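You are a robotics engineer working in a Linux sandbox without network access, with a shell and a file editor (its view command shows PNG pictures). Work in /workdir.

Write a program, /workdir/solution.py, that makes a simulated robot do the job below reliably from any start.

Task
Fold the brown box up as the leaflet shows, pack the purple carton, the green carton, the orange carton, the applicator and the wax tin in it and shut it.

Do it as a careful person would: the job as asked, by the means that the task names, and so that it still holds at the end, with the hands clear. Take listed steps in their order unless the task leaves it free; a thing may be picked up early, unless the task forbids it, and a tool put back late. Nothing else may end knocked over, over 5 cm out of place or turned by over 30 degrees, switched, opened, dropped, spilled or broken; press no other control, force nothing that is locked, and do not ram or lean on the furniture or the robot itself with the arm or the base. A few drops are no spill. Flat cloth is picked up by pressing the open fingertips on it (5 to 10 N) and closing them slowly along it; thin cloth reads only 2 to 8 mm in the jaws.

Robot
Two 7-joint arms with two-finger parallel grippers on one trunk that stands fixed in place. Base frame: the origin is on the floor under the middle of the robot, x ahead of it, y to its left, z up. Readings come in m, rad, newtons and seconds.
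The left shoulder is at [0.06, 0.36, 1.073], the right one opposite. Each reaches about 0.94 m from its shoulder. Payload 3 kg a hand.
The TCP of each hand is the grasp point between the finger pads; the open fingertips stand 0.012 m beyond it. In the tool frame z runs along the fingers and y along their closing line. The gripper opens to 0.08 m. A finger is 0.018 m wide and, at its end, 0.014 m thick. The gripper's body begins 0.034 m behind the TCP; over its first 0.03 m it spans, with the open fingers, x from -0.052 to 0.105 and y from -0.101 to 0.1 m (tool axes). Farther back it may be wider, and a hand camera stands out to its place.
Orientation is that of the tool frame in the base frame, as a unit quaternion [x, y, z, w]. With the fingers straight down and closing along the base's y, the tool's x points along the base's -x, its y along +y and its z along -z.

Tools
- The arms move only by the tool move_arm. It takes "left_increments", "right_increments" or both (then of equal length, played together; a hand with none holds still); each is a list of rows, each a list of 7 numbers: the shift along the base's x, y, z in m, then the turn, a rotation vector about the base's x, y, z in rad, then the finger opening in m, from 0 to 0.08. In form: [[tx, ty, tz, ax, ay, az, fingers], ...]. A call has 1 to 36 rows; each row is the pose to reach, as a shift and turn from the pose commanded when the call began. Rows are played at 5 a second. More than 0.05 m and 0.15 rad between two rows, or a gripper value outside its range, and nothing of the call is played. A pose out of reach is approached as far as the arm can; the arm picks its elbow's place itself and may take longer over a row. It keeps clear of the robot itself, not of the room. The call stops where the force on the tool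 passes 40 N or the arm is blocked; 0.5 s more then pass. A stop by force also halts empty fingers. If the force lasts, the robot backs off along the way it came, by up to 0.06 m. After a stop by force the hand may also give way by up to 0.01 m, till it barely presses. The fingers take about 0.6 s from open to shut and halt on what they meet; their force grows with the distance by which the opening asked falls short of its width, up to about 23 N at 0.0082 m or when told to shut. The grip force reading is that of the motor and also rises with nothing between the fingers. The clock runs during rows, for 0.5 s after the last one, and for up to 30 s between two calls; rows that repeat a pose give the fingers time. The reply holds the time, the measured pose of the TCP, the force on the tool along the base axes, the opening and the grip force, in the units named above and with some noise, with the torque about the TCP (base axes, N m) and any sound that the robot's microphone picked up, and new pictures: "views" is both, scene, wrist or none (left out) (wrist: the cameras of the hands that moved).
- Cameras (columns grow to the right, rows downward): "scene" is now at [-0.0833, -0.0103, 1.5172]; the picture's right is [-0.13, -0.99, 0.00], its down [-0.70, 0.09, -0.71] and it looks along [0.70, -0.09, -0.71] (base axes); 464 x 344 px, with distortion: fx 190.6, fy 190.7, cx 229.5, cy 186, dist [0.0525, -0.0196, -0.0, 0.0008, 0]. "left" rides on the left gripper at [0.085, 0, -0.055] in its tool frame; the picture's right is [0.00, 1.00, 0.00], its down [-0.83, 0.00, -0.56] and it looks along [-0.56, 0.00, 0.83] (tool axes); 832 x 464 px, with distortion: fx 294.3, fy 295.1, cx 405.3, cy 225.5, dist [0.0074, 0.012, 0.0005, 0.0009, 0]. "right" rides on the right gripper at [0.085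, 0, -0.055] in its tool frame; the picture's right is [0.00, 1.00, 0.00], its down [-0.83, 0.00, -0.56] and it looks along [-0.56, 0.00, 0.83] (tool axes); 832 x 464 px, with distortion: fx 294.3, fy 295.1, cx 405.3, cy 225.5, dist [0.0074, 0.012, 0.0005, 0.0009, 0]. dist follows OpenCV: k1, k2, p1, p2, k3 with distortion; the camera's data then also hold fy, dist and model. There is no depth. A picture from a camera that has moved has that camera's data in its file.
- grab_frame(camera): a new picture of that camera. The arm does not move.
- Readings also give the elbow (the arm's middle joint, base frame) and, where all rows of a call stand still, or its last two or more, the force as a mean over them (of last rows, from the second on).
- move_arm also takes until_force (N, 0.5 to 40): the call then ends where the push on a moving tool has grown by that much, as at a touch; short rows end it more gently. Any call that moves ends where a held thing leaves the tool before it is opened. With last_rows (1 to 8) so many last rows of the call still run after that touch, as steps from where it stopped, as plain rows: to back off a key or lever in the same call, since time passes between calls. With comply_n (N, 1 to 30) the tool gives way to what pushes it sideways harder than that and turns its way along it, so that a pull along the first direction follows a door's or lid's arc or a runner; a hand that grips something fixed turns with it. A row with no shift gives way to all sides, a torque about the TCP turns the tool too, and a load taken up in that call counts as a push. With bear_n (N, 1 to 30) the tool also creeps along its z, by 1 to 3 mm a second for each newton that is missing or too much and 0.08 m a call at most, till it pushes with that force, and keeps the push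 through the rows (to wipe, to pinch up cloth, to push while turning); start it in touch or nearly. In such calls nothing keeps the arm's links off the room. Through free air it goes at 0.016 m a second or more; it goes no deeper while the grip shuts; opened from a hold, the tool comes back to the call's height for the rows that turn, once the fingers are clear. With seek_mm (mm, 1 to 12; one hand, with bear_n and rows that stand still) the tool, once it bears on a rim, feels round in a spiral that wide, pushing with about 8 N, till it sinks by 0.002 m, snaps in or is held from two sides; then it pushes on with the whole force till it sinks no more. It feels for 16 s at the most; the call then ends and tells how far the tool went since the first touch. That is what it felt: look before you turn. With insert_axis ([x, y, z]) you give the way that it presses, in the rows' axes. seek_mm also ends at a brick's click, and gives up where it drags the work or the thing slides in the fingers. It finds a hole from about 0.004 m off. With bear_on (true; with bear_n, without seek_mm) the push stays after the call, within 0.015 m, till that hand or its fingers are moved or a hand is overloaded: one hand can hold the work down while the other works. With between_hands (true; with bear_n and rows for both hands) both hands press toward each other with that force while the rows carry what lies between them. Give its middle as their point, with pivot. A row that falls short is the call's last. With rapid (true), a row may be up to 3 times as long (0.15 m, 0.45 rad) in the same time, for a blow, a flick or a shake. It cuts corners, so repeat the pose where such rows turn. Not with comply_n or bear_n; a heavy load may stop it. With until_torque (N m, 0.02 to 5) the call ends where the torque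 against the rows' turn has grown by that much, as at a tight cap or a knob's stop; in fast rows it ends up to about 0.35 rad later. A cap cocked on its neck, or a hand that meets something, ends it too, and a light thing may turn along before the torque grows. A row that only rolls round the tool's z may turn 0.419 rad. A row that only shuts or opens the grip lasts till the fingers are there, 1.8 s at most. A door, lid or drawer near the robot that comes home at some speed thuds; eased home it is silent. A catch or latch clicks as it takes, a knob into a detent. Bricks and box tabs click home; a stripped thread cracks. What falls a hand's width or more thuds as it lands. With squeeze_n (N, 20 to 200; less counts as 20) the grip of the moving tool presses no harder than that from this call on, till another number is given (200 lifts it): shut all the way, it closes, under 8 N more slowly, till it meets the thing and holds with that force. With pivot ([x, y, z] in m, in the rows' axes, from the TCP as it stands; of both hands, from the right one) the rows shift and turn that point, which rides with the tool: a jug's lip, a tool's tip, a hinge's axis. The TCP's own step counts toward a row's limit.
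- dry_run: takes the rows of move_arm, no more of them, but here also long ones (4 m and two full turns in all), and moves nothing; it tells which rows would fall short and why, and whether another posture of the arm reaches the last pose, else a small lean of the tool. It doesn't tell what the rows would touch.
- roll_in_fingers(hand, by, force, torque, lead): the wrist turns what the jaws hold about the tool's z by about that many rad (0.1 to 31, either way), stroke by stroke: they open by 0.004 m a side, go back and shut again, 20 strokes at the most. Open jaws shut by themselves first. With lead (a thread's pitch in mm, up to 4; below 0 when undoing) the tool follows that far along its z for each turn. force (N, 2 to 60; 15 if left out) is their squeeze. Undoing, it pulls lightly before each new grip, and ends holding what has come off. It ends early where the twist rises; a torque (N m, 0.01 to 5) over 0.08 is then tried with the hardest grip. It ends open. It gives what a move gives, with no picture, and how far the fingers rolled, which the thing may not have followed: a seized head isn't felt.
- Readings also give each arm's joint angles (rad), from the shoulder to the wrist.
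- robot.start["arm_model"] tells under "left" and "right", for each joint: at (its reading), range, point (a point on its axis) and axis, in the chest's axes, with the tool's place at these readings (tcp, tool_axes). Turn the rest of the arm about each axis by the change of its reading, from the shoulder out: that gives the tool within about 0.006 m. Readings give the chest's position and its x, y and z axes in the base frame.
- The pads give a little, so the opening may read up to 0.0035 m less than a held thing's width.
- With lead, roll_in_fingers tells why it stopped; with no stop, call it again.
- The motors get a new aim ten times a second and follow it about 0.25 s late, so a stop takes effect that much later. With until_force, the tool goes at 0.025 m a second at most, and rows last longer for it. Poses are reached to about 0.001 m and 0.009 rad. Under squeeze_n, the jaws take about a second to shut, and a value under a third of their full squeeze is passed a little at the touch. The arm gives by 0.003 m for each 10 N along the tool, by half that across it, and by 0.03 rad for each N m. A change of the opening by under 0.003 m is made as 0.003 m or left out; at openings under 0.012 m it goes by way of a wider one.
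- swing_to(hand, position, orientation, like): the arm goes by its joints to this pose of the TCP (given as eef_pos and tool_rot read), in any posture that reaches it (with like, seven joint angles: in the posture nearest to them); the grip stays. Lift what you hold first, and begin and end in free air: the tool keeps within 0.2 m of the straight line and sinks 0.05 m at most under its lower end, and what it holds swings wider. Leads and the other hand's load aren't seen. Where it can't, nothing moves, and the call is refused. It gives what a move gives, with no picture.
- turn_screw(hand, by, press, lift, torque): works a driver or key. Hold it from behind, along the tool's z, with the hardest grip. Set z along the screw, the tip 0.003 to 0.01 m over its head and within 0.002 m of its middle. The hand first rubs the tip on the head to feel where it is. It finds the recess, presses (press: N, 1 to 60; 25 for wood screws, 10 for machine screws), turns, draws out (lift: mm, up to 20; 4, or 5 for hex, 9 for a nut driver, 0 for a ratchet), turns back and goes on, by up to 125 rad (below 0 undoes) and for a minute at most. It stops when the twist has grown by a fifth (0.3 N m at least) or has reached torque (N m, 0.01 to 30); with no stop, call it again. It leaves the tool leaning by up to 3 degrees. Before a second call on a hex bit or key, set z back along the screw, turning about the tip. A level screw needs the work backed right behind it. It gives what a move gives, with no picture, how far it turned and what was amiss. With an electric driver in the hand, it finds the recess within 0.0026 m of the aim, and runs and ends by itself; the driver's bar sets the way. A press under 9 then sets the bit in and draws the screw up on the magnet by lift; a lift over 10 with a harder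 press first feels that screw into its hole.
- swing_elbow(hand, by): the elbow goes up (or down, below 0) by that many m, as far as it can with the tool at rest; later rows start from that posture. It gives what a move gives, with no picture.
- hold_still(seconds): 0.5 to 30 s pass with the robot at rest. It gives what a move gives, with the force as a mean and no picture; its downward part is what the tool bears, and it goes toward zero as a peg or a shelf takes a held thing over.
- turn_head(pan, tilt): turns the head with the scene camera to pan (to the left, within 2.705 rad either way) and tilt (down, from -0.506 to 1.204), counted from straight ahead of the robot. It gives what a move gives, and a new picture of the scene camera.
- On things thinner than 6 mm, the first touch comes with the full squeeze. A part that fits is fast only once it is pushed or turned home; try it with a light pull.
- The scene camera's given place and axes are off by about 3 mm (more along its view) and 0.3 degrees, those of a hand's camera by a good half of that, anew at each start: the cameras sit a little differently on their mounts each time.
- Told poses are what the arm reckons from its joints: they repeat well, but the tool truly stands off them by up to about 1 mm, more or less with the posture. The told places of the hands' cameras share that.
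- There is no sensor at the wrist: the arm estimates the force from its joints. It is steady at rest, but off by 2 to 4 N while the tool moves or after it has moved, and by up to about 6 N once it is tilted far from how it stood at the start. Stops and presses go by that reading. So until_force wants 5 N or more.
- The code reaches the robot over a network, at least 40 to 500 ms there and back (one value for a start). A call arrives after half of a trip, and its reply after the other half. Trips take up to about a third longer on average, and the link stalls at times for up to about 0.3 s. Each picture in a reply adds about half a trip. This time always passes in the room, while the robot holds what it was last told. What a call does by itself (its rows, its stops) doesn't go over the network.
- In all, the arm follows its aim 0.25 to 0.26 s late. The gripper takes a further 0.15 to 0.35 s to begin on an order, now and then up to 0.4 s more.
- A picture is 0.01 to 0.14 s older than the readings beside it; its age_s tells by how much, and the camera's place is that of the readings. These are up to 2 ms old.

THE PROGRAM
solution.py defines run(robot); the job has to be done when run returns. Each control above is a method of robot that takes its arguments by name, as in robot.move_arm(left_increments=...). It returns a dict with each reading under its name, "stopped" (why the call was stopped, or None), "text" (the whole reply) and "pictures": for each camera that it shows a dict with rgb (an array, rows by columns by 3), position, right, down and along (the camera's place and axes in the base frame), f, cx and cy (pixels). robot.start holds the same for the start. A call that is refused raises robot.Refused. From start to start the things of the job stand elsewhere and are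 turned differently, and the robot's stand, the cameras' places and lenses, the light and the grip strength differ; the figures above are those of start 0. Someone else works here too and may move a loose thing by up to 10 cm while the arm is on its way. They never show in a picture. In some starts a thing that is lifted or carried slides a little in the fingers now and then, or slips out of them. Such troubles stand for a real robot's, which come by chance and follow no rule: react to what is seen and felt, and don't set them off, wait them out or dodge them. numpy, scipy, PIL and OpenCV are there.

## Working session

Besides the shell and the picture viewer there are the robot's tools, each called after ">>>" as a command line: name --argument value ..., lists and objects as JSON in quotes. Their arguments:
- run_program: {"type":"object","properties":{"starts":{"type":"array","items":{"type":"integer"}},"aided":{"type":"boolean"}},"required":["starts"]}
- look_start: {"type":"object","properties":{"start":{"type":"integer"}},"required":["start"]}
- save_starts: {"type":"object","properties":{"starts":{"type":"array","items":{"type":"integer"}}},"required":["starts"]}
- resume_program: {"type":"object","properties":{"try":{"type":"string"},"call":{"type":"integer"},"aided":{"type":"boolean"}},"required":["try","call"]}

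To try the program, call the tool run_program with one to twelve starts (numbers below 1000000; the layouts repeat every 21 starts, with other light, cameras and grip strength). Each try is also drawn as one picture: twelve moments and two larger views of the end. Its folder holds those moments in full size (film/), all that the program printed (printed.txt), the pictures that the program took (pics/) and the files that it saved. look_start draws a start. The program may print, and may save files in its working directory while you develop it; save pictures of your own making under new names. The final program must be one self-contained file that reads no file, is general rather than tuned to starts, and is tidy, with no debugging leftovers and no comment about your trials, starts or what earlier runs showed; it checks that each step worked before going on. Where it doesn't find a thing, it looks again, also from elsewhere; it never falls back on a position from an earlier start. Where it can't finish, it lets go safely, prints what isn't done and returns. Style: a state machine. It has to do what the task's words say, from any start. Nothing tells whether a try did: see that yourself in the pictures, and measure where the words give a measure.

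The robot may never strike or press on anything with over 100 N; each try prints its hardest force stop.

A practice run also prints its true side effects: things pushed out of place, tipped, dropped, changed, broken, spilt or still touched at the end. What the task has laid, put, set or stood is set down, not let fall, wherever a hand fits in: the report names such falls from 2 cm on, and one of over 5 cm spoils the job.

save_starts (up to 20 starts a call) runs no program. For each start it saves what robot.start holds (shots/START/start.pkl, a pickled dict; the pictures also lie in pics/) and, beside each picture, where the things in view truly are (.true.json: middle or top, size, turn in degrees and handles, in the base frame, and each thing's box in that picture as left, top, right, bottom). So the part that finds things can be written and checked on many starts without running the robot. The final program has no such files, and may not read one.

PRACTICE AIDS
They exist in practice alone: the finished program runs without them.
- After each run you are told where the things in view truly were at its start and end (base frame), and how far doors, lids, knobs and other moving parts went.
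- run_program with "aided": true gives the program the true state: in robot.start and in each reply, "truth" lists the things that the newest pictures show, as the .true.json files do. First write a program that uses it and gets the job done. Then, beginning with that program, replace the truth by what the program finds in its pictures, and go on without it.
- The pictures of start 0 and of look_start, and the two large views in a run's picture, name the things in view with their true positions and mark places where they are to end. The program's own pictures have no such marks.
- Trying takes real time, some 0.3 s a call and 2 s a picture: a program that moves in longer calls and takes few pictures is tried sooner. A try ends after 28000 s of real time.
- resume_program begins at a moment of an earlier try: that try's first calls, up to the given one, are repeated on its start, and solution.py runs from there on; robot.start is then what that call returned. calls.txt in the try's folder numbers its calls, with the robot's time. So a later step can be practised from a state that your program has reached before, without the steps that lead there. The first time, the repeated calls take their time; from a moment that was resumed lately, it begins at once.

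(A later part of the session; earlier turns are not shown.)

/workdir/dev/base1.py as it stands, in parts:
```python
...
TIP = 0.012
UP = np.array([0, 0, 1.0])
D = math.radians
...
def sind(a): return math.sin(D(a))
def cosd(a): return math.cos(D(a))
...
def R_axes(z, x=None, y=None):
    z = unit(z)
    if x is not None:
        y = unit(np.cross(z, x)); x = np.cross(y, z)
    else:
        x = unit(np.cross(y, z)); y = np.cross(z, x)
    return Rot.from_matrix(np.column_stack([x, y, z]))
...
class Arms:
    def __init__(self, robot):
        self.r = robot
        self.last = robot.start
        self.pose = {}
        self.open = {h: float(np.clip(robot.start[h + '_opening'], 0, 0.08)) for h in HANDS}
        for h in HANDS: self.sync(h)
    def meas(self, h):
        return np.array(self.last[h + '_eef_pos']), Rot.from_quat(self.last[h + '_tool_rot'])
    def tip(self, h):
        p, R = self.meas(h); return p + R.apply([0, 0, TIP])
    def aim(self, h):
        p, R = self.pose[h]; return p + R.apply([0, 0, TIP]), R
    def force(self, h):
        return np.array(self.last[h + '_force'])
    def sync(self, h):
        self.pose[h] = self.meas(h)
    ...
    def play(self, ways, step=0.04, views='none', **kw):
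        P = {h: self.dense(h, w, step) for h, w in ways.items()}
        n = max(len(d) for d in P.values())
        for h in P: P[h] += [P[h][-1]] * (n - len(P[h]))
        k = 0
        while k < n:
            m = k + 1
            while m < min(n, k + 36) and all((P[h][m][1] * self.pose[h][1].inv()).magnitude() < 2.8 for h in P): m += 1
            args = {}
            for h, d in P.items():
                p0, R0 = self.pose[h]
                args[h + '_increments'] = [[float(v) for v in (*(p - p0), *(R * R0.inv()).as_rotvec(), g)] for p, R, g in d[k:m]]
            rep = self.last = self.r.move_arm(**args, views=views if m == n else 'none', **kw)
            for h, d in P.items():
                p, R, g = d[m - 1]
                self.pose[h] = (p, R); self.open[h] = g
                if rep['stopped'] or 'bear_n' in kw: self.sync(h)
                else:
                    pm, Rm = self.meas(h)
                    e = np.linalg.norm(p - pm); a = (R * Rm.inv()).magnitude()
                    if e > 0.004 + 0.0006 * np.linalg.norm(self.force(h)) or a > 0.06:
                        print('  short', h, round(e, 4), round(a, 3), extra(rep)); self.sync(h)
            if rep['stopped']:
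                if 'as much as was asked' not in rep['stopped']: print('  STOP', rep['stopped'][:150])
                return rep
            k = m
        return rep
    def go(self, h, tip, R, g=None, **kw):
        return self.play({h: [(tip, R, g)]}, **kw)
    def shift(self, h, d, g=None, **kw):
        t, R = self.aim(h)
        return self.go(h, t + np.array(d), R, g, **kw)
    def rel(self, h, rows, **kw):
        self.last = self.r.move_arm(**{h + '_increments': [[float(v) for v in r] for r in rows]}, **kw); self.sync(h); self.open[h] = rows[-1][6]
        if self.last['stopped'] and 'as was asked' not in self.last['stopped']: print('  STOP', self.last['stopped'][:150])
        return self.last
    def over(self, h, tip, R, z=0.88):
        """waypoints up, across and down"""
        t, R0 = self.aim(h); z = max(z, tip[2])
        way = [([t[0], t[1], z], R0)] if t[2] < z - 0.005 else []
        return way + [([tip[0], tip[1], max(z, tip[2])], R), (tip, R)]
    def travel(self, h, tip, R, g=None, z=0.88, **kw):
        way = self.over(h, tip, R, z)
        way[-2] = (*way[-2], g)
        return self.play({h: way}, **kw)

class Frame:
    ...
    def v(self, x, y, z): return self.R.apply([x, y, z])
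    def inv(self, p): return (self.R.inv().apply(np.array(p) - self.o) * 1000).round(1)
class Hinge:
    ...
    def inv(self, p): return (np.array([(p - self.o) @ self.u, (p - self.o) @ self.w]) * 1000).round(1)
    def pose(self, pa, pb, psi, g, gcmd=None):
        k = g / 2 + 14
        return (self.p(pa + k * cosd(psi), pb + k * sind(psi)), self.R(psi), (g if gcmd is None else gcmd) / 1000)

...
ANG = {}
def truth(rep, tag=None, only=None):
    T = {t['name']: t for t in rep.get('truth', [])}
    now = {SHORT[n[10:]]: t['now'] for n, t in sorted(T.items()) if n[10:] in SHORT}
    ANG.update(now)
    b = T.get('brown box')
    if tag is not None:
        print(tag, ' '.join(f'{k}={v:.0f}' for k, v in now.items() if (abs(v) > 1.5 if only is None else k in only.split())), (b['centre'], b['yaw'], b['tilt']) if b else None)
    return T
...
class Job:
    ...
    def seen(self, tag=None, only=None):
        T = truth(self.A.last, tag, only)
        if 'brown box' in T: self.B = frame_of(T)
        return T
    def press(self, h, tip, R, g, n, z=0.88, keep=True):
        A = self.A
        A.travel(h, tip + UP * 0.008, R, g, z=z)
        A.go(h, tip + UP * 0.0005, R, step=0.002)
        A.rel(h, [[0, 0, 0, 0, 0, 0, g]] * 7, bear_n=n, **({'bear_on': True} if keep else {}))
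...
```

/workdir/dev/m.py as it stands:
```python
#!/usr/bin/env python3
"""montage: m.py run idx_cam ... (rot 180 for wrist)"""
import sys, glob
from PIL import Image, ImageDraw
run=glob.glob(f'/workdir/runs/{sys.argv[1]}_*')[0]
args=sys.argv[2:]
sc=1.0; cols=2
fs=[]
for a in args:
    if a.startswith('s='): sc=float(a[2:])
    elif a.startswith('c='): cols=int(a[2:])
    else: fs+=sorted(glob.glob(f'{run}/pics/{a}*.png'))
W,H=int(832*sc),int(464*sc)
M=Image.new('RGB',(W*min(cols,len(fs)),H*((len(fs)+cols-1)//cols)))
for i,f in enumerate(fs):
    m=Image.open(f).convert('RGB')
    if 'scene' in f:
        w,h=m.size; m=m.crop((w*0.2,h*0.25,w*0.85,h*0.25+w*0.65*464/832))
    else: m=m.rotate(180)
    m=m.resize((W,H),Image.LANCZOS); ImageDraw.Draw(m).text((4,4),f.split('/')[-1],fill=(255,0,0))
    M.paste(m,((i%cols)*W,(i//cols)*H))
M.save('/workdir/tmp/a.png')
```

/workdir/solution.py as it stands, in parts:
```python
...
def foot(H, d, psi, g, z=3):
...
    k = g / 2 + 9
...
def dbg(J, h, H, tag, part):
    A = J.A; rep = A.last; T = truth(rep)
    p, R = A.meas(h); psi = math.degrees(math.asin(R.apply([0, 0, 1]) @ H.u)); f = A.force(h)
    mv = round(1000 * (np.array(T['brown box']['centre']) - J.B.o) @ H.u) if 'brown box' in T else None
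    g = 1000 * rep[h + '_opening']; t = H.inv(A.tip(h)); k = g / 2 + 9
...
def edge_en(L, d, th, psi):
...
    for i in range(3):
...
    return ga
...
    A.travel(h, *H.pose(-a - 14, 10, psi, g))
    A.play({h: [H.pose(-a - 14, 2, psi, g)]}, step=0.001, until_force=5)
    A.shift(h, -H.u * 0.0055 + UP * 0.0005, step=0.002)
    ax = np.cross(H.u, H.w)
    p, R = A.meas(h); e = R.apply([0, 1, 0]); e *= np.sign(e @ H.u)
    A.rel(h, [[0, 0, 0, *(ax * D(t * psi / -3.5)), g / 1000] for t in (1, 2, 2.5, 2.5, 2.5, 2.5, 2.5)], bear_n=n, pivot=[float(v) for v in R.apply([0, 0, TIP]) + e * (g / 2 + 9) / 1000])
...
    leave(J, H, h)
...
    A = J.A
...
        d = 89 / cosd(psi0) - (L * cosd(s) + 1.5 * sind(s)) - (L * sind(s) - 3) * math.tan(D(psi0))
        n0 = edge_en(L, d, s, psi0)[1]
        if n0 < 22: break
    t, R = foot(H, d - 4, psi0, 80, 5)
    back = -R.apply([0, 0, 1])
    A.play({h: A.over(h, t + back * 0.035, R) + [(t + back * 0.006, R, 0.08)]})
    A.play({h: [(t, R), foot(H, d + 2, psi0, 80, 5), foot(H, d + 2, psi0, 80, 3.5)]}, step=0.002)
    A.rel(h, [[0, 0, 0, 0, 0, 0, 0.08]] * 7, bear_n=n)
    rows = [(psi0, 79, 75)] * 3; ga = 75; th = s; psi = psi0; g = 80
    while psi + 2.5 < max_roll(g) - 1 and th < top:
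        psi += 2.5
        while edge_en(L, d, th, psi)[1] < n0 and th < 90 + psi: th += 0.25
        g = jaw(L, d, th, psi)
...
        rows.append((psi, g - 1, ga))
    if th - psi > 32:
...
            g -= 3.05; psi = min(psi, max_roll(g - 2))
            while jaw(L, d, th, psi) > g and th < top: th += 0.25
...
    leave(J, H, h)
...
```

>>> resume_program --try "023_start0" --call 7 --aided true

```text
start 0: the program ran to its end; ended at 81 s after 21 calls; force stops 2, the hardest at 40 N; side effects: none; picture: runs/024_start0/film.png
truly, at the start (base frame, m): brown box middle [0.702, -0.223, 0.741], turned 176.0 degrees; purple carton middle [0.873, 0.088, 0.757], turned 68.0 degrees; brown box inside top [0.702, -0.224, 0.743], turned 176.0 degrees; green carton middle [0.813, 0.113, 0.753], turned 68.0 degrees; orange carton middle [0.753, 0.137, 0.754], turned 68.0 degrees; applicator middle [0.699, 0.16, 0.755], turned 68.0 degrees; wax tin middle [0.639, 0.184, 0.754], turned 68.0 degrees; brown box right side middle [0.574, -0.214, 0.741], turned to 0.0 degrees (shut 90.0, open 0.0); brown box right front ear middle [0.583, -0.096, 0.741], turned to -0.0 degrees (shut 90.0, open 0.0); brown box right back ear middle [0.566, -0.331, 0.741], turned to 0.0 degrees (shut 90.0, open 0.0); brown box front wall middle [0.711, -0.105, 0.741], turned to -0.0 degrees (shut 90.0, open 0.0); brown box back wall middle [0.694, -0.341, 0.741], turned to -0.0 degrees (shut 90.0, open 0.0); blue goods tray middle [0.757, 0.136, 0.744], turned 68.0 degrees; brown box wall top middle [0.713, -0.075, 0.741], turned to -0.0 degrees (shut 90.0, open 0.0); brown box right lid wing middle [0.568, -0.448, 0.741], turned to 0.0 degrees (shut 90.0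, open 0.0); brown box inner wall middle [0.715, -0.046, 0.741], turned to -0.0 degrees (shut 90.0, open 0.0)
truly, at the end (base frame, m): brown box middle [0.753, -0.229, 0.742], turned 173.0 degrees; purple carton middle [0.873, 0.088, 0.757], turned 68.0 degrees; brown box inside top [0.753, -0.23, 0.743], turned 173.0 degrees; green carton middle [0.813, 0.113, 0.753], turned 68.0 degrees; orange carton middle [0.753, 0.137, 0.754], turned 68.0 degrees; applicator middle [0.699, 0.16, 0.755], turned 68.0 degrees; wax tin middle [0.639, 0.184, 0.754], turned 68.0 degrees; brown box right side middle [0.644, -0.216, 0.767], turned to 71.9 degrees (shut 90.0, open 0.0); brown box right back ear middle [0.63, -0.333, 0.767], turned to -0.5 degrees (shut 90.0, open 0.0); brown box right front ear middle [0.658, -0.099, 0.767], turned to -0.7 degrees (shut 90.0, open 0.0); brown box back wall middle [0.74, -0.346, 0.742], turned to -0.0 degrees (shut 90.0, open 0.0); brown box front wall middle [0.767, -0.111, 0.742], turned to 0.0 degrees (shut 90.0, open 0.0); brown box wall top middle [0.771, -0.082, 0.742], turned to -0.1 degrees (shut 90.0, open 0.0); brown box inner wall middle [0.774, -0.052, 0.742], turned to -0.1 degrees (shut 90.0, open 0.0); brown box right lid wing middle [0.609, -0.448, 0.742], turned to 0.0 degrees (shut 90.0, open 0.0); brown box left side middle [0.881, -0.244, 0.742], turned to 0.3 degrees (shut 90.0, open 0.0)
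truly, parts that move: brown box right side turns from 90 (shut) to 0 (open) degrees: 0 at the start, 0 to 134.4 on the way, 71.9 at the end; brown box right front ear turns from 90 (shut) to 0 (open) degrees: -0 at the start, -0.7 to -0 on the way, -0.7 at the end; brown box right back ear turns from 90 (shut) to 0 (open) degrees: 0 at the start, -0.5 to 0.1 on the way, -0.5 at the end; brown box front wall turns from 90 (shut) to 0 (open) degrees: -0 at the start, -0 to 0.5 on the way, 0 at the end; brown box back wall turns from 90 (shut) to 0 (open) degrees: -0 at the start, -0 to 0.1 on the way, -0 at the end; brown box wall top turns from 90 (shut) to 0 (open) degrees: -0 at the start, -0.1 to -0 on the way, -0.1 at the end; brown box right lid wing turns from 90 (shut) to 0 (open) degrees: 0 at the start, 0 to 0 on the way, 0 at the end; brown box inner wall turns from 90 (shut) to 0 (open) degrees: -0 at the start, -0.1 to -0 on the way, -0.1 at the end
  seat d=36 n=4 6.1 mv -4 A -40.2 3.1 psi -1.6 F 7 24 g 79.9 gf 0
   rolled to 61.8 32.5 68
  STOP stopped in row 6 (right hand): the force on the tool passed its limit at 40 N (the readings are from after the stop); the commanded pose is now the me
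  0 9.2 mv -8 A -42.0 3.5 psi -0.2 F 1 1 g 79.4 gf 0
  rel RS=9 ([0.721, -0.225, 0.742], 175.0, 0)
  seat d=36 n=5 6.0 mv -4 A -40.0 3.3 psi -1.6 F 9 23 g 79.4 gf 0
   rolled to 63.95 32.5 67
  0 58.1 mv -7 A -41.2 3.7 psi 31.2 F 7 31 g 66.2 gf 3
  rel RS=29 ([0.728, -0.226, 0.741], 174.0, 0)
  seat d=41 n=21 28.6 mv 0 A -45.3 3.0 psi -0.8 F 7 22 g 78.6 gf 0
   rolled to 88.1 31.0 56
  0 95.2 mv -1 A -45.5 3.5 psi 29.5 F 6 25 g 49.4 gf 0
  1 112.4 mv -1 A -45.4 3.3 psi 28.0 F 4 25 g 34.8 gf 0
  2 134.4 mv -1 A -45.3 3.3 psi 26.5 F 4 25 g 24.3 gf 1
  STOP stopped in row 4 (right hand): the force on the tool passed its limit at 40 N (the readings are from after the stop); the commanded pose is now the me
  3 127.9 mv -7 A -45.9 5.9 psi 26.3 F -1 5 g 20.8 gf 4
  rel RS=72 ([0.753, -0.229, 0.742], 173.0, 0)
```

```bash
cd /workdir
cat > dev/fold3.py <<'E'

def foot(H, d, psi, g, z=3):
    """pose with the inner finger standing d inside the crease"""
    k = g / 2 + 9
    return H.p(-d + k * cosd(psi), z + (k if psi > 0 else g / 2) * sind(psi)), H.R(psi)
def rows_from(ref, poses):
    t0, R0 = ref; p0 = t0 - R0.apply([0, 0, TIP])
    return [[*(t - R.apply([0, 0, TIP]) - p0), *(R * R0.inv()).as_rotvec(), g / 1000] for t, R, g in poses]
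def dbg(J, h, H, tag, part):
    A = J.A; rep = A.last; T = truth(rep)
    p, R = A.meas(h); psi = math.degrees(math.asin(R.apply([0, 0, 1]) @ H.u)); f = A.force(h)
    mv = round(1000 * (np.array(T['brown box']['centre']) - J.B.o) @ H.u) if 'brown box' in T else None
    g = 1000 * rep[h + '_opening']; t = H.inv(A.tip(h)); k = g / 2 + 9
    print(' ', tag, [ANG.get(p) for p in part.split()], 'mv', mv, 'A %.0f %.1f' % (t[0] - k * cosd(psi), t[1] - k * sind(psi)), 'psi %.0f F %.0f %.0f g %.1f gf %.0f' % (psi, f @ H.u, f[2], g, rep[h + '_gripper_force']))
def edge_en(L, d, th, psi):
    a = d + L * cosd(th) + 1.5 * sind(th); b = L * sind(th) - 1.5 * cosd(th) - 1.5
    return a * cosd(psi) + b * sind(psi), -a * sind(psi) + b * cosd(psi)
def jaw(L, d, th, psi):
    if th < 90 + psi: return edge_en(L, d, th, psi)[0] - 9
    return (d * sind(th) + 1.5 + 1.5 * cosd(th)) / sind(th - psi) - 9
def max_roll(g):
    w = 103 - g / 2 - 9
    return math.degrees(math.acos(4 / math.hypot(46, w)) - math.atan2(w, 46))
def leave(J, H, h='right'):
    A = J.A; A.sync(h)
    up = min(0.011, 0.003 + 0.0004 * max(A.force(h)[2], 0))
    A.rel(h, [[0, 0, z, 0, 0, 0, A.open[h]] for z in (up / 2, up)])
    t, R = A.aim(h); e = R.apply([0, 1, 0]); e *= np.sign(e @ H.u); g0 = A.last[h + '_opening']
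    way = [(t + e * (g - g0) / 2, R, g) for g in np.linspace(g0, 0.08, 2 + int((0.08 - g0) / 0.01))[1:]]
    t = way[-1][0] - R.apply([0, 0, 0.03])
    A.play({h: way + [(t, R), (t + UP * 0.06, H.R(0))]}, views='wrist'); A.sync(h)
def squeeze(J, H, h, g, psi):
    """closes on the edge in steps till the jaws carry a load"""
    A = J.A; e = H.u * cosd(psi) + UP * sind(psi); ga = g
    for i in range(3):
        ga -= 4.5 if i == 0 else 3.1
        A.rel(h, [[*(-e * 0.0007), 0, 0, 0, ga / 1000]] * 3)
        if A.last[h + '_gripper_force'] > 5.5 or A.last['stopped']: break
    return ga
def lift1(J, H, L, part, h='right', n=22):
    A = J.A; g = L + 17; a = g - 4 - L; psi = -math.degrees(4.9 / g)
    A.travel(h, *H.pose(-a - 14, 10, psi, g))
    A.play({h: [H.pose(-a - 14, 2, psi, g)]}, step=0.001, until_force=5)
    A.shift(h, -H.u * 0.0055 + UP * 0.0005, step=0.002)
    ax = np.cross(H.u, H.w)
    p, R = A.meas(h); e = R.apply([0, 1, 0]); e *= np.sign(e @ H.u)
    A.rel(h, [[0, 0, 0, *(ax * D(t * psi / -3.5)), g / 1000] for t in (1, 2, 2.5, 2.5, 2.5, 2.5, 2.5)], bear_n=n, pivot=[float(v) for v in R.apply([0, 0, TIP]) + e * (g / 2 + 9) / 1000])
    if not A.last['stopped']:
        ga = squeeze(J, H, h, g, 0); g = A.last[h + '_opening'] * 1000
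        dbg(J, h, H, f'sq {ga:.0f}', part)
        if not A.last['stopped']:
            A.rel(h, rows_from(foot(H, 0, 0, g), [(*foot(H, 0, p, g - min(3, p / 8)), ga) for p in np.arange(1.25, 32, 2.5)]))
    leave(J, H, h)
def lift2(J, H, L, s, top, part, h='right', n=19, free=False):
    A = J.A
    for psi0 in range(-13 if free else 0, 26):
        d = 89 / cosd(psi0) - (L * cosd(s) + 1.5 * sind(s)) - (L * sind(s) - 3) * math.tan(D(psi0))
        n0 = edge_en(L, d, s, psi0)[1]
        if n0 < 22: break
    t, R = foot(H, d - 4, psi0, 80, 5)
    back = -R.apply([0, 0, 1])
    A.play({h: A.over(h, t + back * 0.035, R) + [(t + back * 0.006, R, 0.08)]})
    A.play({h: [(t, R), foot(H, d + 2, psi0, 80, 5), foot(H, d + 2, psi0, 80, 3.5)]}, step=0.002)
    A.rel(h, [[0, 0, 0, 0, 0, 0, 0.08]] * 7, bear_n=n)
    rows = [(psi0, 79, 75)] * 3; ga = 75; th = s; psi = psi0; g = 80
    while psi + 2.5 < max_roll(g) - 1 and th < top:
        psi += 2.5
        while edge_en(L, d, th, psi)[1] < n0 and th < 90 + psi: th += 0.25
        g = jaw(L, d, th, psi)
        if g - 3 <= ga - 3: ga = g - 3
        rows.append((psi, g - 1, ga))
    if th - psi > 32:
        while th < top and g > 17:
            g -= 3.05; psi = min(psi, max_roll(g - 2))
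            while jaw(L, d, th, psi) > g and th < top: th += 0.25
            rows.append((psi, g - 1, g - 1.5))
    ref = foot(H, 0, psi0, 80)
    while rows and not A.last['stopped']:
        poses = [(*foot(H, 0, p, ge), ga) for p, ge, ga in rows[:36]]; rows = rows[36:]
        A.rel(h, rows_from(ref, poses), views='none' if rows else 'wrist'); ref = poses[-1][:2]
    dbg(J, h, H, f'l2 d={d:.0f} n={n0:.0f} plan {th:.0f}', part)
    leave(J, H, h)
HINGES = {'RS': ((101.5, 0, 0), (1, 0, 0), (0, 1, 0), 53), 'LS': ((-101.5, 0, 0), (-1, 0, 0), (0, 1, 0), 53),
          'RW': ((97, 240, 0), (1, 0, 0), (0, 1, 0), 45), 'LW': ((-97, 240, 0), (-1, 0, 0), (0, 1, 0), 45),
          'FL': ((0, 317, 0), (0, 1, 0), (1, 0, 0), 45), 'IW': ((0, -147.5, 0), (0, -1, 0), (1, 0, 0), 55.5)}
def angle(part):
    return ANG['IW'] + ANG['WT'] if part == 'IW' else ANG[part]
def raise_panel(J, part, want, top=142, free=False, h='right'):
    for i in range(7):
        o, u, x, L = HINGES[part]; H = Hinge(J.B, o, u, x); s = angle(part)
        if s >= want: return True
        if s < 4.5 and not free: lift1(J, H, L, part, h)
        else: lift2(J, H, L, max(s, 0), top, part, h, free=free)
        J.seen('rel', part + (' WT' if part == 'IW' else ''))
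    return False
def drag(J, G, at=(0, 20), h='right'):
    A, B = J.A, J.B
    J.press(h, B.p(*at, 3), R_axes(-UP, x=B.v(0, 1, 0)), 0.08, 16, keep=False)
    t = G.p(*at, 0); t[2] = A.tip(h)[2]; d = t - A.tip(h); L = np.linalg.norm(d)
    d *= (L + 0.004) / L; turn = G.yaw - B.yaw; turn = (turn + math.pi) % (2 * math.pi) - math.pi
    n = int(max(L / 0.004, abs(turn) / 0.025)) + 1
    while n > 0:
        m = min(n, 36); A.rel(h, [[*(d * i / n), 0, 0, turn * i / n, 0.08] for i in range(1, m + 1)])
        d *= 1 - m / n; turn *= 1 - m / n; n -= m
    A.rel(h, [[0, 0, z, 0, 0, 0, 0.08] for z in (0.005, 0.012, 0.05, 0.09, 0.12)], views='wrist'); J.seen('drag')
E
cat dev/base1.py dev/fold3.py > solution.py; cat >> solution.py <<'E'
def run(robot):
    J = Job(robot); A = J.A
    drag(J, Frame((0.64, -0.235), math.pi))
    raise_panel(J, 'RS', 70, free=True)
    raise_panel(J, 'LS', 70)
E
```

```text
(no output)
```

>>> run_program --starts '[0]' --aided true

```text
start 0: the program crashed; ended at 145 s after 51 calls; force stops 4, the hardest at 40 N; side effects: none; picture: runs/025_start0/film.png
truly, at the start (base frame, m): brown box middle [0.702, -0.223, 0.741], turned 176.0 degrees; purple carton middle [0.873, 0.088, 0.757], turned 68.0 degrees; brown box inside top [0.702, -0.224, 0.743], turned 176.0 degrees; green carton middle [0.813, 0.113, 0.753], turned 68.0 degrees; orange carton middle [0.753, 0.137, 0.754], turned 68.0 degrees; applicator middle [0.699, 0.16, 0.755], turned 68.0 degrees; wax tin middle [0.639, 0.184, 0.754], turned 68.0 degrees; brown box right side middle [0.574, -0.214, 0.741], turned to 0.0 degrees (shut 90.0, open 0.0); brown box right front ear middle [0.583, -0.096, 0.741], turned to -0.0 degrees (shut 90.0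, open 0.0); brown box right back ear middle [0.566, -0.331, 0.741], turned to 0.0 degrees (shut 90.0, open 0.0); brown box front wall middle [0.711, -0.105, 0.741], turned to -0.0 degrees (shut 90.0, open 0.0); brown box back wall middle [0.694, -0.341, 0.741], turned to -0.0 degrees (shut 90.0, open 0.0); blue goods tray middle [0.757, 0.136, 0.744], turned 68.0 degrees; brown box wall top middle [0.713, -0.075, 0.741], turned to -0.0 degrees (shut 90.0, open 0.0); brown box right lid wing middle [0.568, -0.448, 0.741], turned to 0.0 degrees (shut 90.0, open 0.0); brown box inner wall middle [0.715, -0.046, 0.741], turned to -0.0 degrees (shut 90.0, open 0.0)
truly, at the end (base frame, m): brown box middle [0.814, -0.248, 0.741], turned 175.0 degrees; purple carton middle [0.873, 0.088, 0.757], turned 68.0 degrees; brown box inside top [0.814, -0.25, 0.743], turned 175.0 degrees; green carton middle [0.813, 0.113, 0.753], turned 68.0 degrees; orange carton middle [0.753, 0.137, 0.754], turned 68.0 degrees; applicator middle [0.699, 0.16, 0.755], turned 68.0 degrees; wax tin middle [0.639, 0.184, 0.754], turned 68.0 degrees; brown box left side middle [0.942, -0.26, 0.742], turned to 0.4 degrees (shut 90.0, open 0.0); brown box back wall middle [0.803, -0.366, 0.741], turned to -0.0 degrees (shut 90.0, open 0.0); brown box front wall middle [0.825, -0.13, 0.742], turned to 0.3 degrees (shut 90.0, open 0.0); brown box left front ear middle [0.952, -0.143, 0.742], turned to 0.7 degrees (shut 90.0, open 0.0); brown box left back ear middle [0.931, -0.377, 0.742], turned to 0.2 degrees (shut 90.0, open 0.0); brown box right side middle [0.689, -0.237, 0.753], turned to 25.3 degrees (shut 90.0, open 0.0); brown box wall top middle [0.828, -0.101, 0.742], turned to 0.0 degrees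 (shut 90.0, open 0.0); box leaflet middle [1.056, -0.33, 0.873], turned -95.0 degrees; brown box inner wall middle [0.83, -0.071, 0.742], turned to 0.0 degrees (shut 90.0, open 0.0)
truly, parts that move: brown box right side turns from 90 (shut) to 0 (open) degrees: 0 at the start, 0 to 25.3 on the way, 25.3 at the end; brown box right front ear turns from 90 (shut) to 0 (open) degrees: -0 at the start, -0 to -0 on the way, 0 at the end; brown box right back ear turns from 90 (shut) to 0 (open) degrees: 0 at the start, 0 to 0.1 on the way, 0.1 at the end; brown box front wall turns from 90 (shut) to 0 (open) degrees: -0 at the start, -0 to 0.3 on the way, 0.3 at the end; brown box back wall turns from 90 (shut) to 0 (open) degrees: -0 at the start, -0 to 0.2 on the way, -0 at the end; brown box wall top turns from 90 (shut) to 0 (open) degrees: -0 at the start, -0 to -0 on the way, 0 at the end; brown box right lid wing turns from 90 (shut) to 0 (open) degrees: 0 at the start, 0 to 0.2 on the way, 0.2 at the end; brown box inner wall turns from 90 (shut) to 0 (open) degrees: -0 at the start, -0 to -0 on the way, 0 at the end
m after the stop); the commanded pose is now the me
  l2 d=40 n=20 plan 142 [18.4] mv -6 A -39 3.6 psi -2 F 2 3 g 74.8 gf 0
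  short right 0.0062 0.017 stops so far: 2, the hardest at 40 N
rel RS=13 ([0.725, -0.237, 0.741], 177.0, 0)
  STOP stopped in row 8 (right hand): the force on the tool passed its limit at 40 N (the readings are from after the stop); the commanded pose is now the me
  l2 d=39 n=22 plan 142 [15.2] mv -10 A -40 7.5 psi 25 F -1 3 g 15.1 gf 0
rel RS=15 ([0.735, -0.239, 0.742], 176.0, 0)
  l2 d=39 n=22 plan 142 [16.0] mv -13 A -41 5.3 psi 26 F 0 4 g 16.7 gf 0
rel RS=16 ([0.748, -0.242, 0.741], 175.0, 0)
  l2 d=39 n=21 plan 142 [18.7] mv -18 A -42 4.7 psi 26 F 4 8 g 17.8 gf 0
rel RS=19 ([0.766, -0.244, 0.741], 175.0, 0)
  STOP stopped in row 28 (right hand): the force on the tool passed its limit at 40 N (the readings are from after the stop); the commanded pose is now the m
  l2 d=40 n=22 plan 142 [25.3] mv -48 A -53 5.3 psi 26 F 1 5 g 47.5 gf 0
rel RS=25 ([0.814, -0.248, 0.741], 175.0, 0)
  far right [ 0.9369 -0.2588  0.88  ] 0.811
  far right [ 0.9369 -0.2588  0.7466] 0.816
  short right 0.1603 0.025 stops so far: 4, the hardest at 40 N
  far right [ 0.9369 -0.2588  0.7386] 0.817
  short right 0.0319 0.005 stops so far: 4, the hardest at 40 N
  short right 0.0663 0.008 stops so far: 4, the hardest at 40 N
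Traceback (most recent call last):
  File "solution.py", line 308, in run
    raise_panel(J, 'LS', 70)
    ~~~~~~~~~~~^^^^^^^^^^^^^
  File "solution.py", line 290, in raise_panel
    if s < 4.5 and not free: lift1(J, H, L, part, h)
                             ~~~~~^^^^^^^^^^^^^^^^^^
  File "solution.py", line 241, in lift1
    A.play({h: [H.pose(-a - 14, 2, psi, g)]}, step=0.001, until_force=5)
    ~~~~~~^^^^^^^^^^^^^^^^^^^^^^^^^^^^^^^^^^^^^^^^^^^^^^^^^^^^^^^^^^^^^^
  File "solution.py", line 81, in play
    rep = self.last = self.r.move_arm(**args, views=views if m == n else 'none', **kw)
                      ~~~~~~~~~~~~~~~^^^^^^^^^^^^^^^^^^^^^^^^^^^^^^^^^^^^^^^^^^^^^^^^^
Refused: row 1 steps farther than a row can; nothing moved
```

```bash
cd /workdir && cut -c1-140 runs/025_start0/printed.txt | head -20; python3 dev/m.py 025 '*right' s=0.4 c=4; ls runs/025_start0/pics/*png | wc -l
```

```text
drag  ([0.663, -0.231, 0.741], 178.0, 0)
  STOP stopped in row 16 (right hand): the force on the tool passed its limit at 40 N (the readings are from after the stop); the commanded 
  l2 d=38 n=18 plan 142 [18.4] mv -21 A -42 4.1 psi 13 F 1 5 g 63.7 gf 0
rel RS=18 ([0.684, -0.233, 0.741], 177.0, 0)
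  l2 d=40 n=22 plan 142 [18.8] mv -19 A -42 4.7 psi 26 F 4 13 g 15.7 gf 0
rel RS=19 ([0.703, -0.236, 0.741], 177.0, 0)
  STOP stopped in row 5 (right hand): the force on the tool passed its limit at 40 N (the readings are from after the stop); the commanded p
  l2 d=40 n=20 plan 142 [18.4] mv -6 A -39 3.6 psi -2 F 2 3 g 74.8 gf 0
  short right 0.0062 0.017 stops so far: 2, the hardest at 40 N
rel RS=13 ([0.725, -0.237, 0.741], 177.0, 0)
  STOP stopped in row 8 (right hand): the force on the tool passed its limit at 40 N (the readings are from after the stop); the commanded p
  l2 d=39 n=22 plan 142 [15.2] mv -10 A -40 7.5 psi 25 F -1 3 g 15.1 gf 0
rel RS=15 ([0.735, -0.239, 0.742], 176.0, 0)
  l2 d=39 n=22 plan 142 [16.0] mv -13 A -41 5.3 psi 26 F 0 4 g 16.7 gf 0
rel RS=16 ([0.748, -0.242, 0.741], 175.0, 0)
  l2 d=39 n=21 plan 142 [18.7] mv -18 A -42 4.7 psi 26 F 4 8 g 17.8 gf 0
rel RS=19 ([0.766, -0.244, 0.741], 175.0, 0)
  STOP stopped in row 28 (right hand): the force on the tool passed its limit at 40 N (the readings are from after the stop); the commanded 
  l2 d=40 n=22 plan 142 [25.3] mv -48 A -53 5.3 psi 26 F 1 5 g 47.5 gf 0
rel RS=25 ([0.814, -0.248, 0.741], 175.0, 0)
18
```

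View /workdir/tmp/a.png

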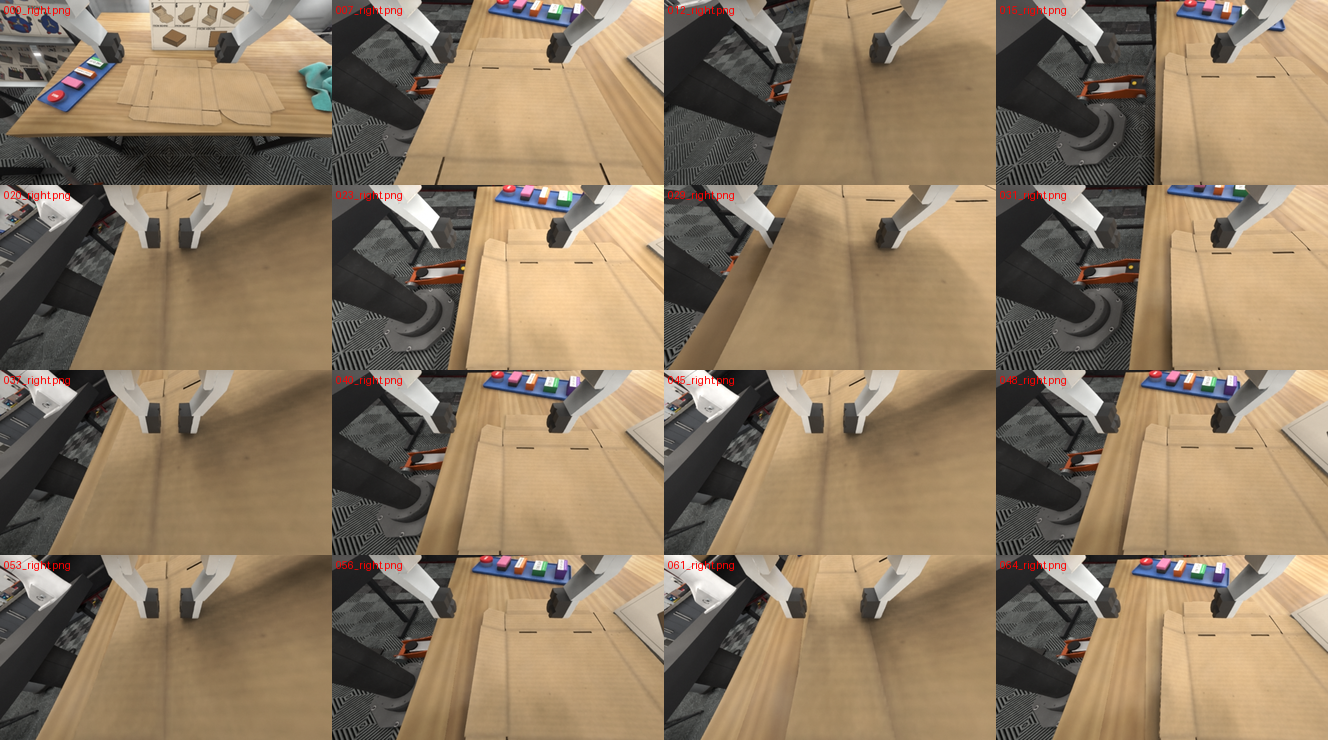

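```bash
cd /workdir
python3 - <<'E'
s=open('dev/fold3.py').read()
a=s.index('def lift1'); b=s.index('HINGES =')
s=s[:a]+'''def lift1(J, H, L, part, h='right', n=20):
    A = J.A; g = L + 17; d = g + 9 - L; psi = -math.degrees(3.4 / (g + 9))
    A.travel(h, *foot(H, d - 4, psi, g, 10), g / 1000)
    A.go(h, *foot(H, d - 4, psi, g, 0), step=0.001, until_force=5)
    dbg(J, h, H, 'touch', part)
    A.shift(h, -H.u * 0.0055 + UP * 0.0006, step=0.002)
    ax = np.cross(H.u, H.w)
    p, R = A.meas(h); e = R.apply([0, 1, 0]); e *= np.sign(e @ H.u)
    A.rel(h, [[0, 0, 0, *(ax * D(t)), g / 1000] for t in (0.5, 1, 1.5, 1.7, 1.7, 1.7, 1.7)], bear_n=n, pivot=[float(v) for v in R.apply([0, 0, TIP]) + e * (g / 2 + 9) / 1000])
    if not A.last['stopped']:
        ga = squeeze(J, H, h, g, 0); g = A.last[h + '_opening'] * 1000
        dbg(J, h, H, f'sq {ga:.0f}', part)
        if not A.last['stopped']:
            A.rel(h, rows_from(foot(H, 0, 0, g), [(*foot(H, 0, p, g - min(3, p / 8)), ga) for p in np.arange(1.25, 32, 2.5)]))
    leave(J, H, h)
def lift2(J, H, L, s, top, part, h='right', n=16, free=False):
    A = J.A
    for psi0 in np.arange(0.5, 26):
        d = 89 / cosd(psi0) - (L * cosd(s) + 1.5 * sind(s)) - (L * sind(s) - 3) * math.tan(D(psi0))
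        n0 = edge_en(L, d, s, psi0)[1]
        if n0 < 19: break
    t, R = foot(H, d - 4, psi0, 80, 4.5)
    back = -R.apply([0, 0, 1])
    A.play({h: A.over(h, t + back * 0.035, R) + [(t + back * 0.006, R, 0.08)]})
    A.play({h: [(t, R), foot(H, d + 1.5, psi0, 80, 4.5), foot(H, d + 1.5, psi0, 80, 3.5)]}, step=0.002)
    A.rel(h, [[0, 0, 0, 0, 0, 0, 0.08]] * 7, bear_n=n)
    ga = 76.9 if s < 22 else 80
    rows = [(psi0, 79, ga)] * (2 if s < 22 else 0); th = s; psi = psi0; g = 80
    while psi + 2.5 < max_roll(g) - 0.5 and th < top:
        psi += 2.5
        while edge_en(L, d, th, psi)[1] < n0 * (1 - 0.25 * (psi - psi0) / 30) and th < 90 + psi: th += 0.25
        g = jaw(L, d, th, psi)
        if g - (2 if s < 15 else 0) <= ga - 3.05: ga = g - (2 if s < 15 else 0)
        rows.append((psi, g - 1, ga))
    if th - psi > 36:
        while th < top and g > 17:
            g -= 3.05; psi = min(psi, max_roll(g - 2))
            while jaw(L, d, th, psi) > g and th < top: th += 0.25
            rows.append((psi, g - 1, g - 1))
    ref = foot(H, 0, psi0, 80)
    while rows and not A.last['stopped']:
        poses = [(*foot(H, 0, p, ge), ga) for p, ge, ga in rows[:36]]; rows = rows[36:]
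        A.rel(h, rows_from(ref, poses), views='none' if rows else 'wrist'); ref = poses[-1][:2]
    dbg(J, h, H, f'l2 d={d:.0f} n={n0:.0f} plan {th:.0f}', part)
    leave(J, H, h)
'''+s[b:]
s+='''def carry(J, G, wall='RS', h='right'):
    """slides the box by one of its raised walls"""
    A, B = J.A, J.B; s = angle(wall); o, u, x, L = HINGES[wall]
    def pose(F, r):
        H = Hinge(F, o, u, x); return H.p(r * cosd(s), 1.5 + r * sind(s)), H.R(s - 90)
    A.play({h: A.over(h, *pose(B, 75)) + [(*pose(B, 70), 0.03), pose(B, 33)]}, step=0.015)
    A.shift(h, [0, 0, 0], 0.0)
    A.go(h, *pose(G, 33), step=0.012)
    A.shift(h, [0, 0, 0], 0.03)
    t, R = pose(G, 80)
    A.play({h: [(t, R), (t + UP * 0.05, R, 0.08)]}, step=0.02, views='wrist'); J.seen('carry')
'''
s=s.replace("J.seen('rel', part + (' WT' if part == 'IW' else ''))","J.seen('rel', part + (' WT' if part == 'IW' else ''))").replace("range(7):\n        o, u","range(6):\n        o, u")
open('dev/fold3.py','w').write(s)
b=open('dev/base1.py').read()
b=b.replace("print('  STOP', rep['stopped'][:150])","print('  STOP', rep['stopped'][:70])").replace("print('  STOP', self.last['stopped'][:150])","print('  STOP', self.last['stopped'][:70])")
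open('dev/base1.py','w').write(b)
E
cat dev/base1.py dev/fold3.py > solution.py; cat >> solution.py <<'E'
def run(robot):
    J = Job(robot); A = J.A
    if not raise_panel(J, 'RS', 68): return
    carry(J, Frame((0.645, -0.235), math.pi))
    raise_panel(J, 'LS', 68)
E
```

```text
(no output)
```

>>> run_program --starts '[0]' --aided true

```text
start 0: the program ran to its end; ended at 105 s after 42 calls; force stops 3, the hardest at 40 N; side effects: none; picture: runs/026_start0/film.png
truly, at the start (base frame, m): brown box middle [0.702, -0.223, 0.741], turned 176.0 degrees; purple carton middle [0.873, 0.088, 0.757], turned 68.0 degrees; brown box inside top [0.702, -0.224, 0.743], turned 176.0 degrees; green carton middle [0.813, 0.113, 0.753], turned 68.0 degrees; orange carton middle [0.753, 0.137, 0.754], turned 68.0 degrees; applicator middle [0.699, 0.16, 0.755], turned 68.0 degrees; wax tin middle [0.639, 0.184, 0.754], turned 68.0 degrees; brown box right side middle [0.574, -0.214, 0.741], turned to 0.0 degrees (shut 90.0, open 0.0); brown box right front ear middle [0.583, -0.096, 0.741], turned to -0.0 degrees (shut 90.0, open 0.0); brown box right back ear middle [0.566, -0.331, 0.741], turned to 0.0 degrees (shut 90.0, open 0.0); brown box front wall middle [0.711, -0.105, 0.741], turned to -0.0 degrees (shut 90.0, open 0.0); brown box back wall middle [0.694, -0.341, 0.741], turned to -0.0 degrees (shut 90.0, open 0.0); blue goods tray middle [0.757, 0.136, 0.744], turned 68.0 degrees; brown box wall top middle [0.713, -0.075, 0.741], turned to -0.0 degrees (shut 90.0, open 0.0); brown box right lid wing middle [0.568, -0.448, 0.741], turned to 0.0 degrees (shut 90.0, open 0.0); brown box inner wall middle [0.715, -0.046, 0.741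], turned to -0.0 degrees (shut 90.0, open 0.0)
truly, at the end (base frame, m): brown box middle [0.76, -0.229, 0.741], turned 173.0 degrees; purple carton middle [0.873, 0.088, 0.757], turned 68.0 degrees; brown box inside top [0.76, -0.231, 0.743], turned 173.0 degrees; green carton middle [0.813, 0.113, 0.753], turned 68.0 degrees; orange carton middle [0.753, 0.137, 0.754], turned 68.0 degrees; applicator middle [0.699, 0.16, 0.755], turned 68.0 degrees; wax tin middle [0.639, 0.184, 0.754], turned 68.0 degrees; brown box right side middle [0.638, -0.214, 0.757], turned to 35.9 degrees (shut 90.0, open 0.0); brown box right front ear middle [0.652, -0.097, 0.757], turned to 0.0 degrees (shut 90.0, open 0.0); brown box right back ear middle [0.624, -0.33, 0.757], turned to 0.1 degrees (shut 90.0, open 0.0); brown box front wall middle [0.774, -0.111, 0.742], turned to 0.0 degrees (shut 90.0, open 0.0); brown box back wall middle [0.745, -0.346, 0.741], turned to -0.0 degrees (shut 90.0, open 0.0); brown box wall top middle [0.778, -0.082, 0.742], turned to -0.0 degrees (shut 90.0, open 0.0); brown box inner wall middle [0.782, -0.053, 0.742], turned to 0.0 degrees (shut 90.0, open 0.0); brown box right lid wing middle [0.614, -0.447, 0.742], turned to 0.1 degrees (shut 90.0, open 0.0); brown box left side middle [0.887, -0.245, 0.742], turned to 0.1 degrees (shut 90.0, open 0.0)
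truly, parts that move: brown box right side turns from 90 (shut) to 0 (open) degrees: 0 at the start, 0 to 62.2 on the way, 35.9 at the end; brown box right front ear turns from 90 (shut) to 0 (open) degrees: -0 at the start, -0 to -0 on the way, 0 at the end; brown box right back ear turns from 90 (shut) to 0 (open) degrees: 0 at the start, 0 to 0.2 on the way, 0.1 at the end; brown box front wall turns from 90 (shut) to 0 (open) degrees: -0 at the start, -0 to 0.1 on the way, 0 at the end; brown box back wall turns from 90 (shut) to 0 (open) degrees: -0 at the start, -0 to 0.1 on the way, -0 at the end; brown box wall top turns from 90 (shut) to 0 (open) degrees: -0 at the start, -0 to -0 on the way, -0 at the end; brown box right lid wing turns from 90 (shut) to 0 (open) degrees: 0 at the start, 0 to 0.1 on the way, 0.1 at the end; brown box inner wall turns from 90 (shut) to 0 (open) degrees: -0 at the start, -0 to -0 on the way, 0 at the end
  touch [0.0] mv 0 A -22 4.0 psi -2 F -0 3 g 69.9 gf 0
  sq 66 [0.0] mv -3 A -29 3.2 psi -2 F 6 18 g 69.9 gf 9
rel RS=0 ([0.709, -0.223, 0.741], 176.0, 0)
  touch [0.1] mv 0 A -23 4.1 psi -2 F 1 2 g 69.9 gf 0
  sq 66 [0.0] mv -4 A -31 3.3 psi -2 F 8 20 g 69.7 gf 9
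  STOP stopped in row 8 (right hand): the force on the tool passed its limit 
rel RS=2 ([0.717, -0.223, 0.742], 175.0, 0)
  touch [2.4] mv 0 A -23 4.2 psi -2 F 1 2 g 69.9 gf 0
  STOP stopped in row 5 (right hand): the force on the tool passed its limit 
rel RS=3 ([0.722, -0.223, 0.742], 175.0, 0)
  touch [3.0] mv 0 A -22 4.1 psi -2 F 1 2 g 69.9 gf 0
  sq 66 [2.9] mv -4 A -30 3.1 psi -2 F 10 22 g 69.9 gf 9
rel RS=14 ([0.729, -0.223, 0.741], 174.0, 0)
  l2 d=37 n=10 plan 67 [62.2] mv -5 A -42 4.7 psi 32 F 2 18 g 66.2 gf 1
rel RS=29 ([0.736, -0.224, 0.741], 174.0, 0)
  STOP stopped in row 15 (right hand): the force on the tool passed its limit
  l2 d=41 n=17 plan 142 [51.7] mv -23 A -42 5.8 psi 31 F -1 5 g 54.8 gf 0
rel RS=36 ([0.76, -0.229, 0.741], 173.0, 0)
```

```bash
cd /workdir && tail -8 runs/026_start0/calls.txt; python3 - <<'E'
s=open('dev/fold3.py').read()
s=s.replace("""rows[:36]]; rows = rows[36:]
        A.rel(h, rows_from(ref, poses), views='none' if rows else 'wrist'); ref = poses[-1][:2]""","""rows[:m]]; rows = rows[m:]; m = 1
        A.rel(h, rows_from(ref, poses), views='wrist'); ref = poses[-1][:2]; dbg(J, h, H, '%.1f' % poses[-1][2], part)
        if len(rows) < 9: print(A.last['text']); return""").replace("    ref = foot(H, 0, psi0, 80)\n","    ref = foot(H, 0, psi0, 80); m = 9\n")
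a=s.index("    A.play({h: A.over(h, t + back * 0.035"); b=s.index("    ga = 76.9")
s=s[:a]+s[b:]
open('tmp/f.py','w').write(s)
E
cat dev/base1.py tmp/f.py > solution.py; cat >> solution.py <<'E'
def run(robot):
    J = Job(robot); A = J.A
    J.B = Frame((0.736, -0.224), D(174))
    o, u, x, L = HINGES['RS']
    lift2(J, Hinge(J.B, o, u, x), 53, 29, 142, 'RS')
E
```

```text
35 87.0 s move_arm
36 89.3 s move_arm
37 91.5 s move_arm
38 93.6 s move_arm
39 95.8 s move_arm
40 99.4 s move_arm
41 101.2 s move_arm
42 104.6 s move_arm
```

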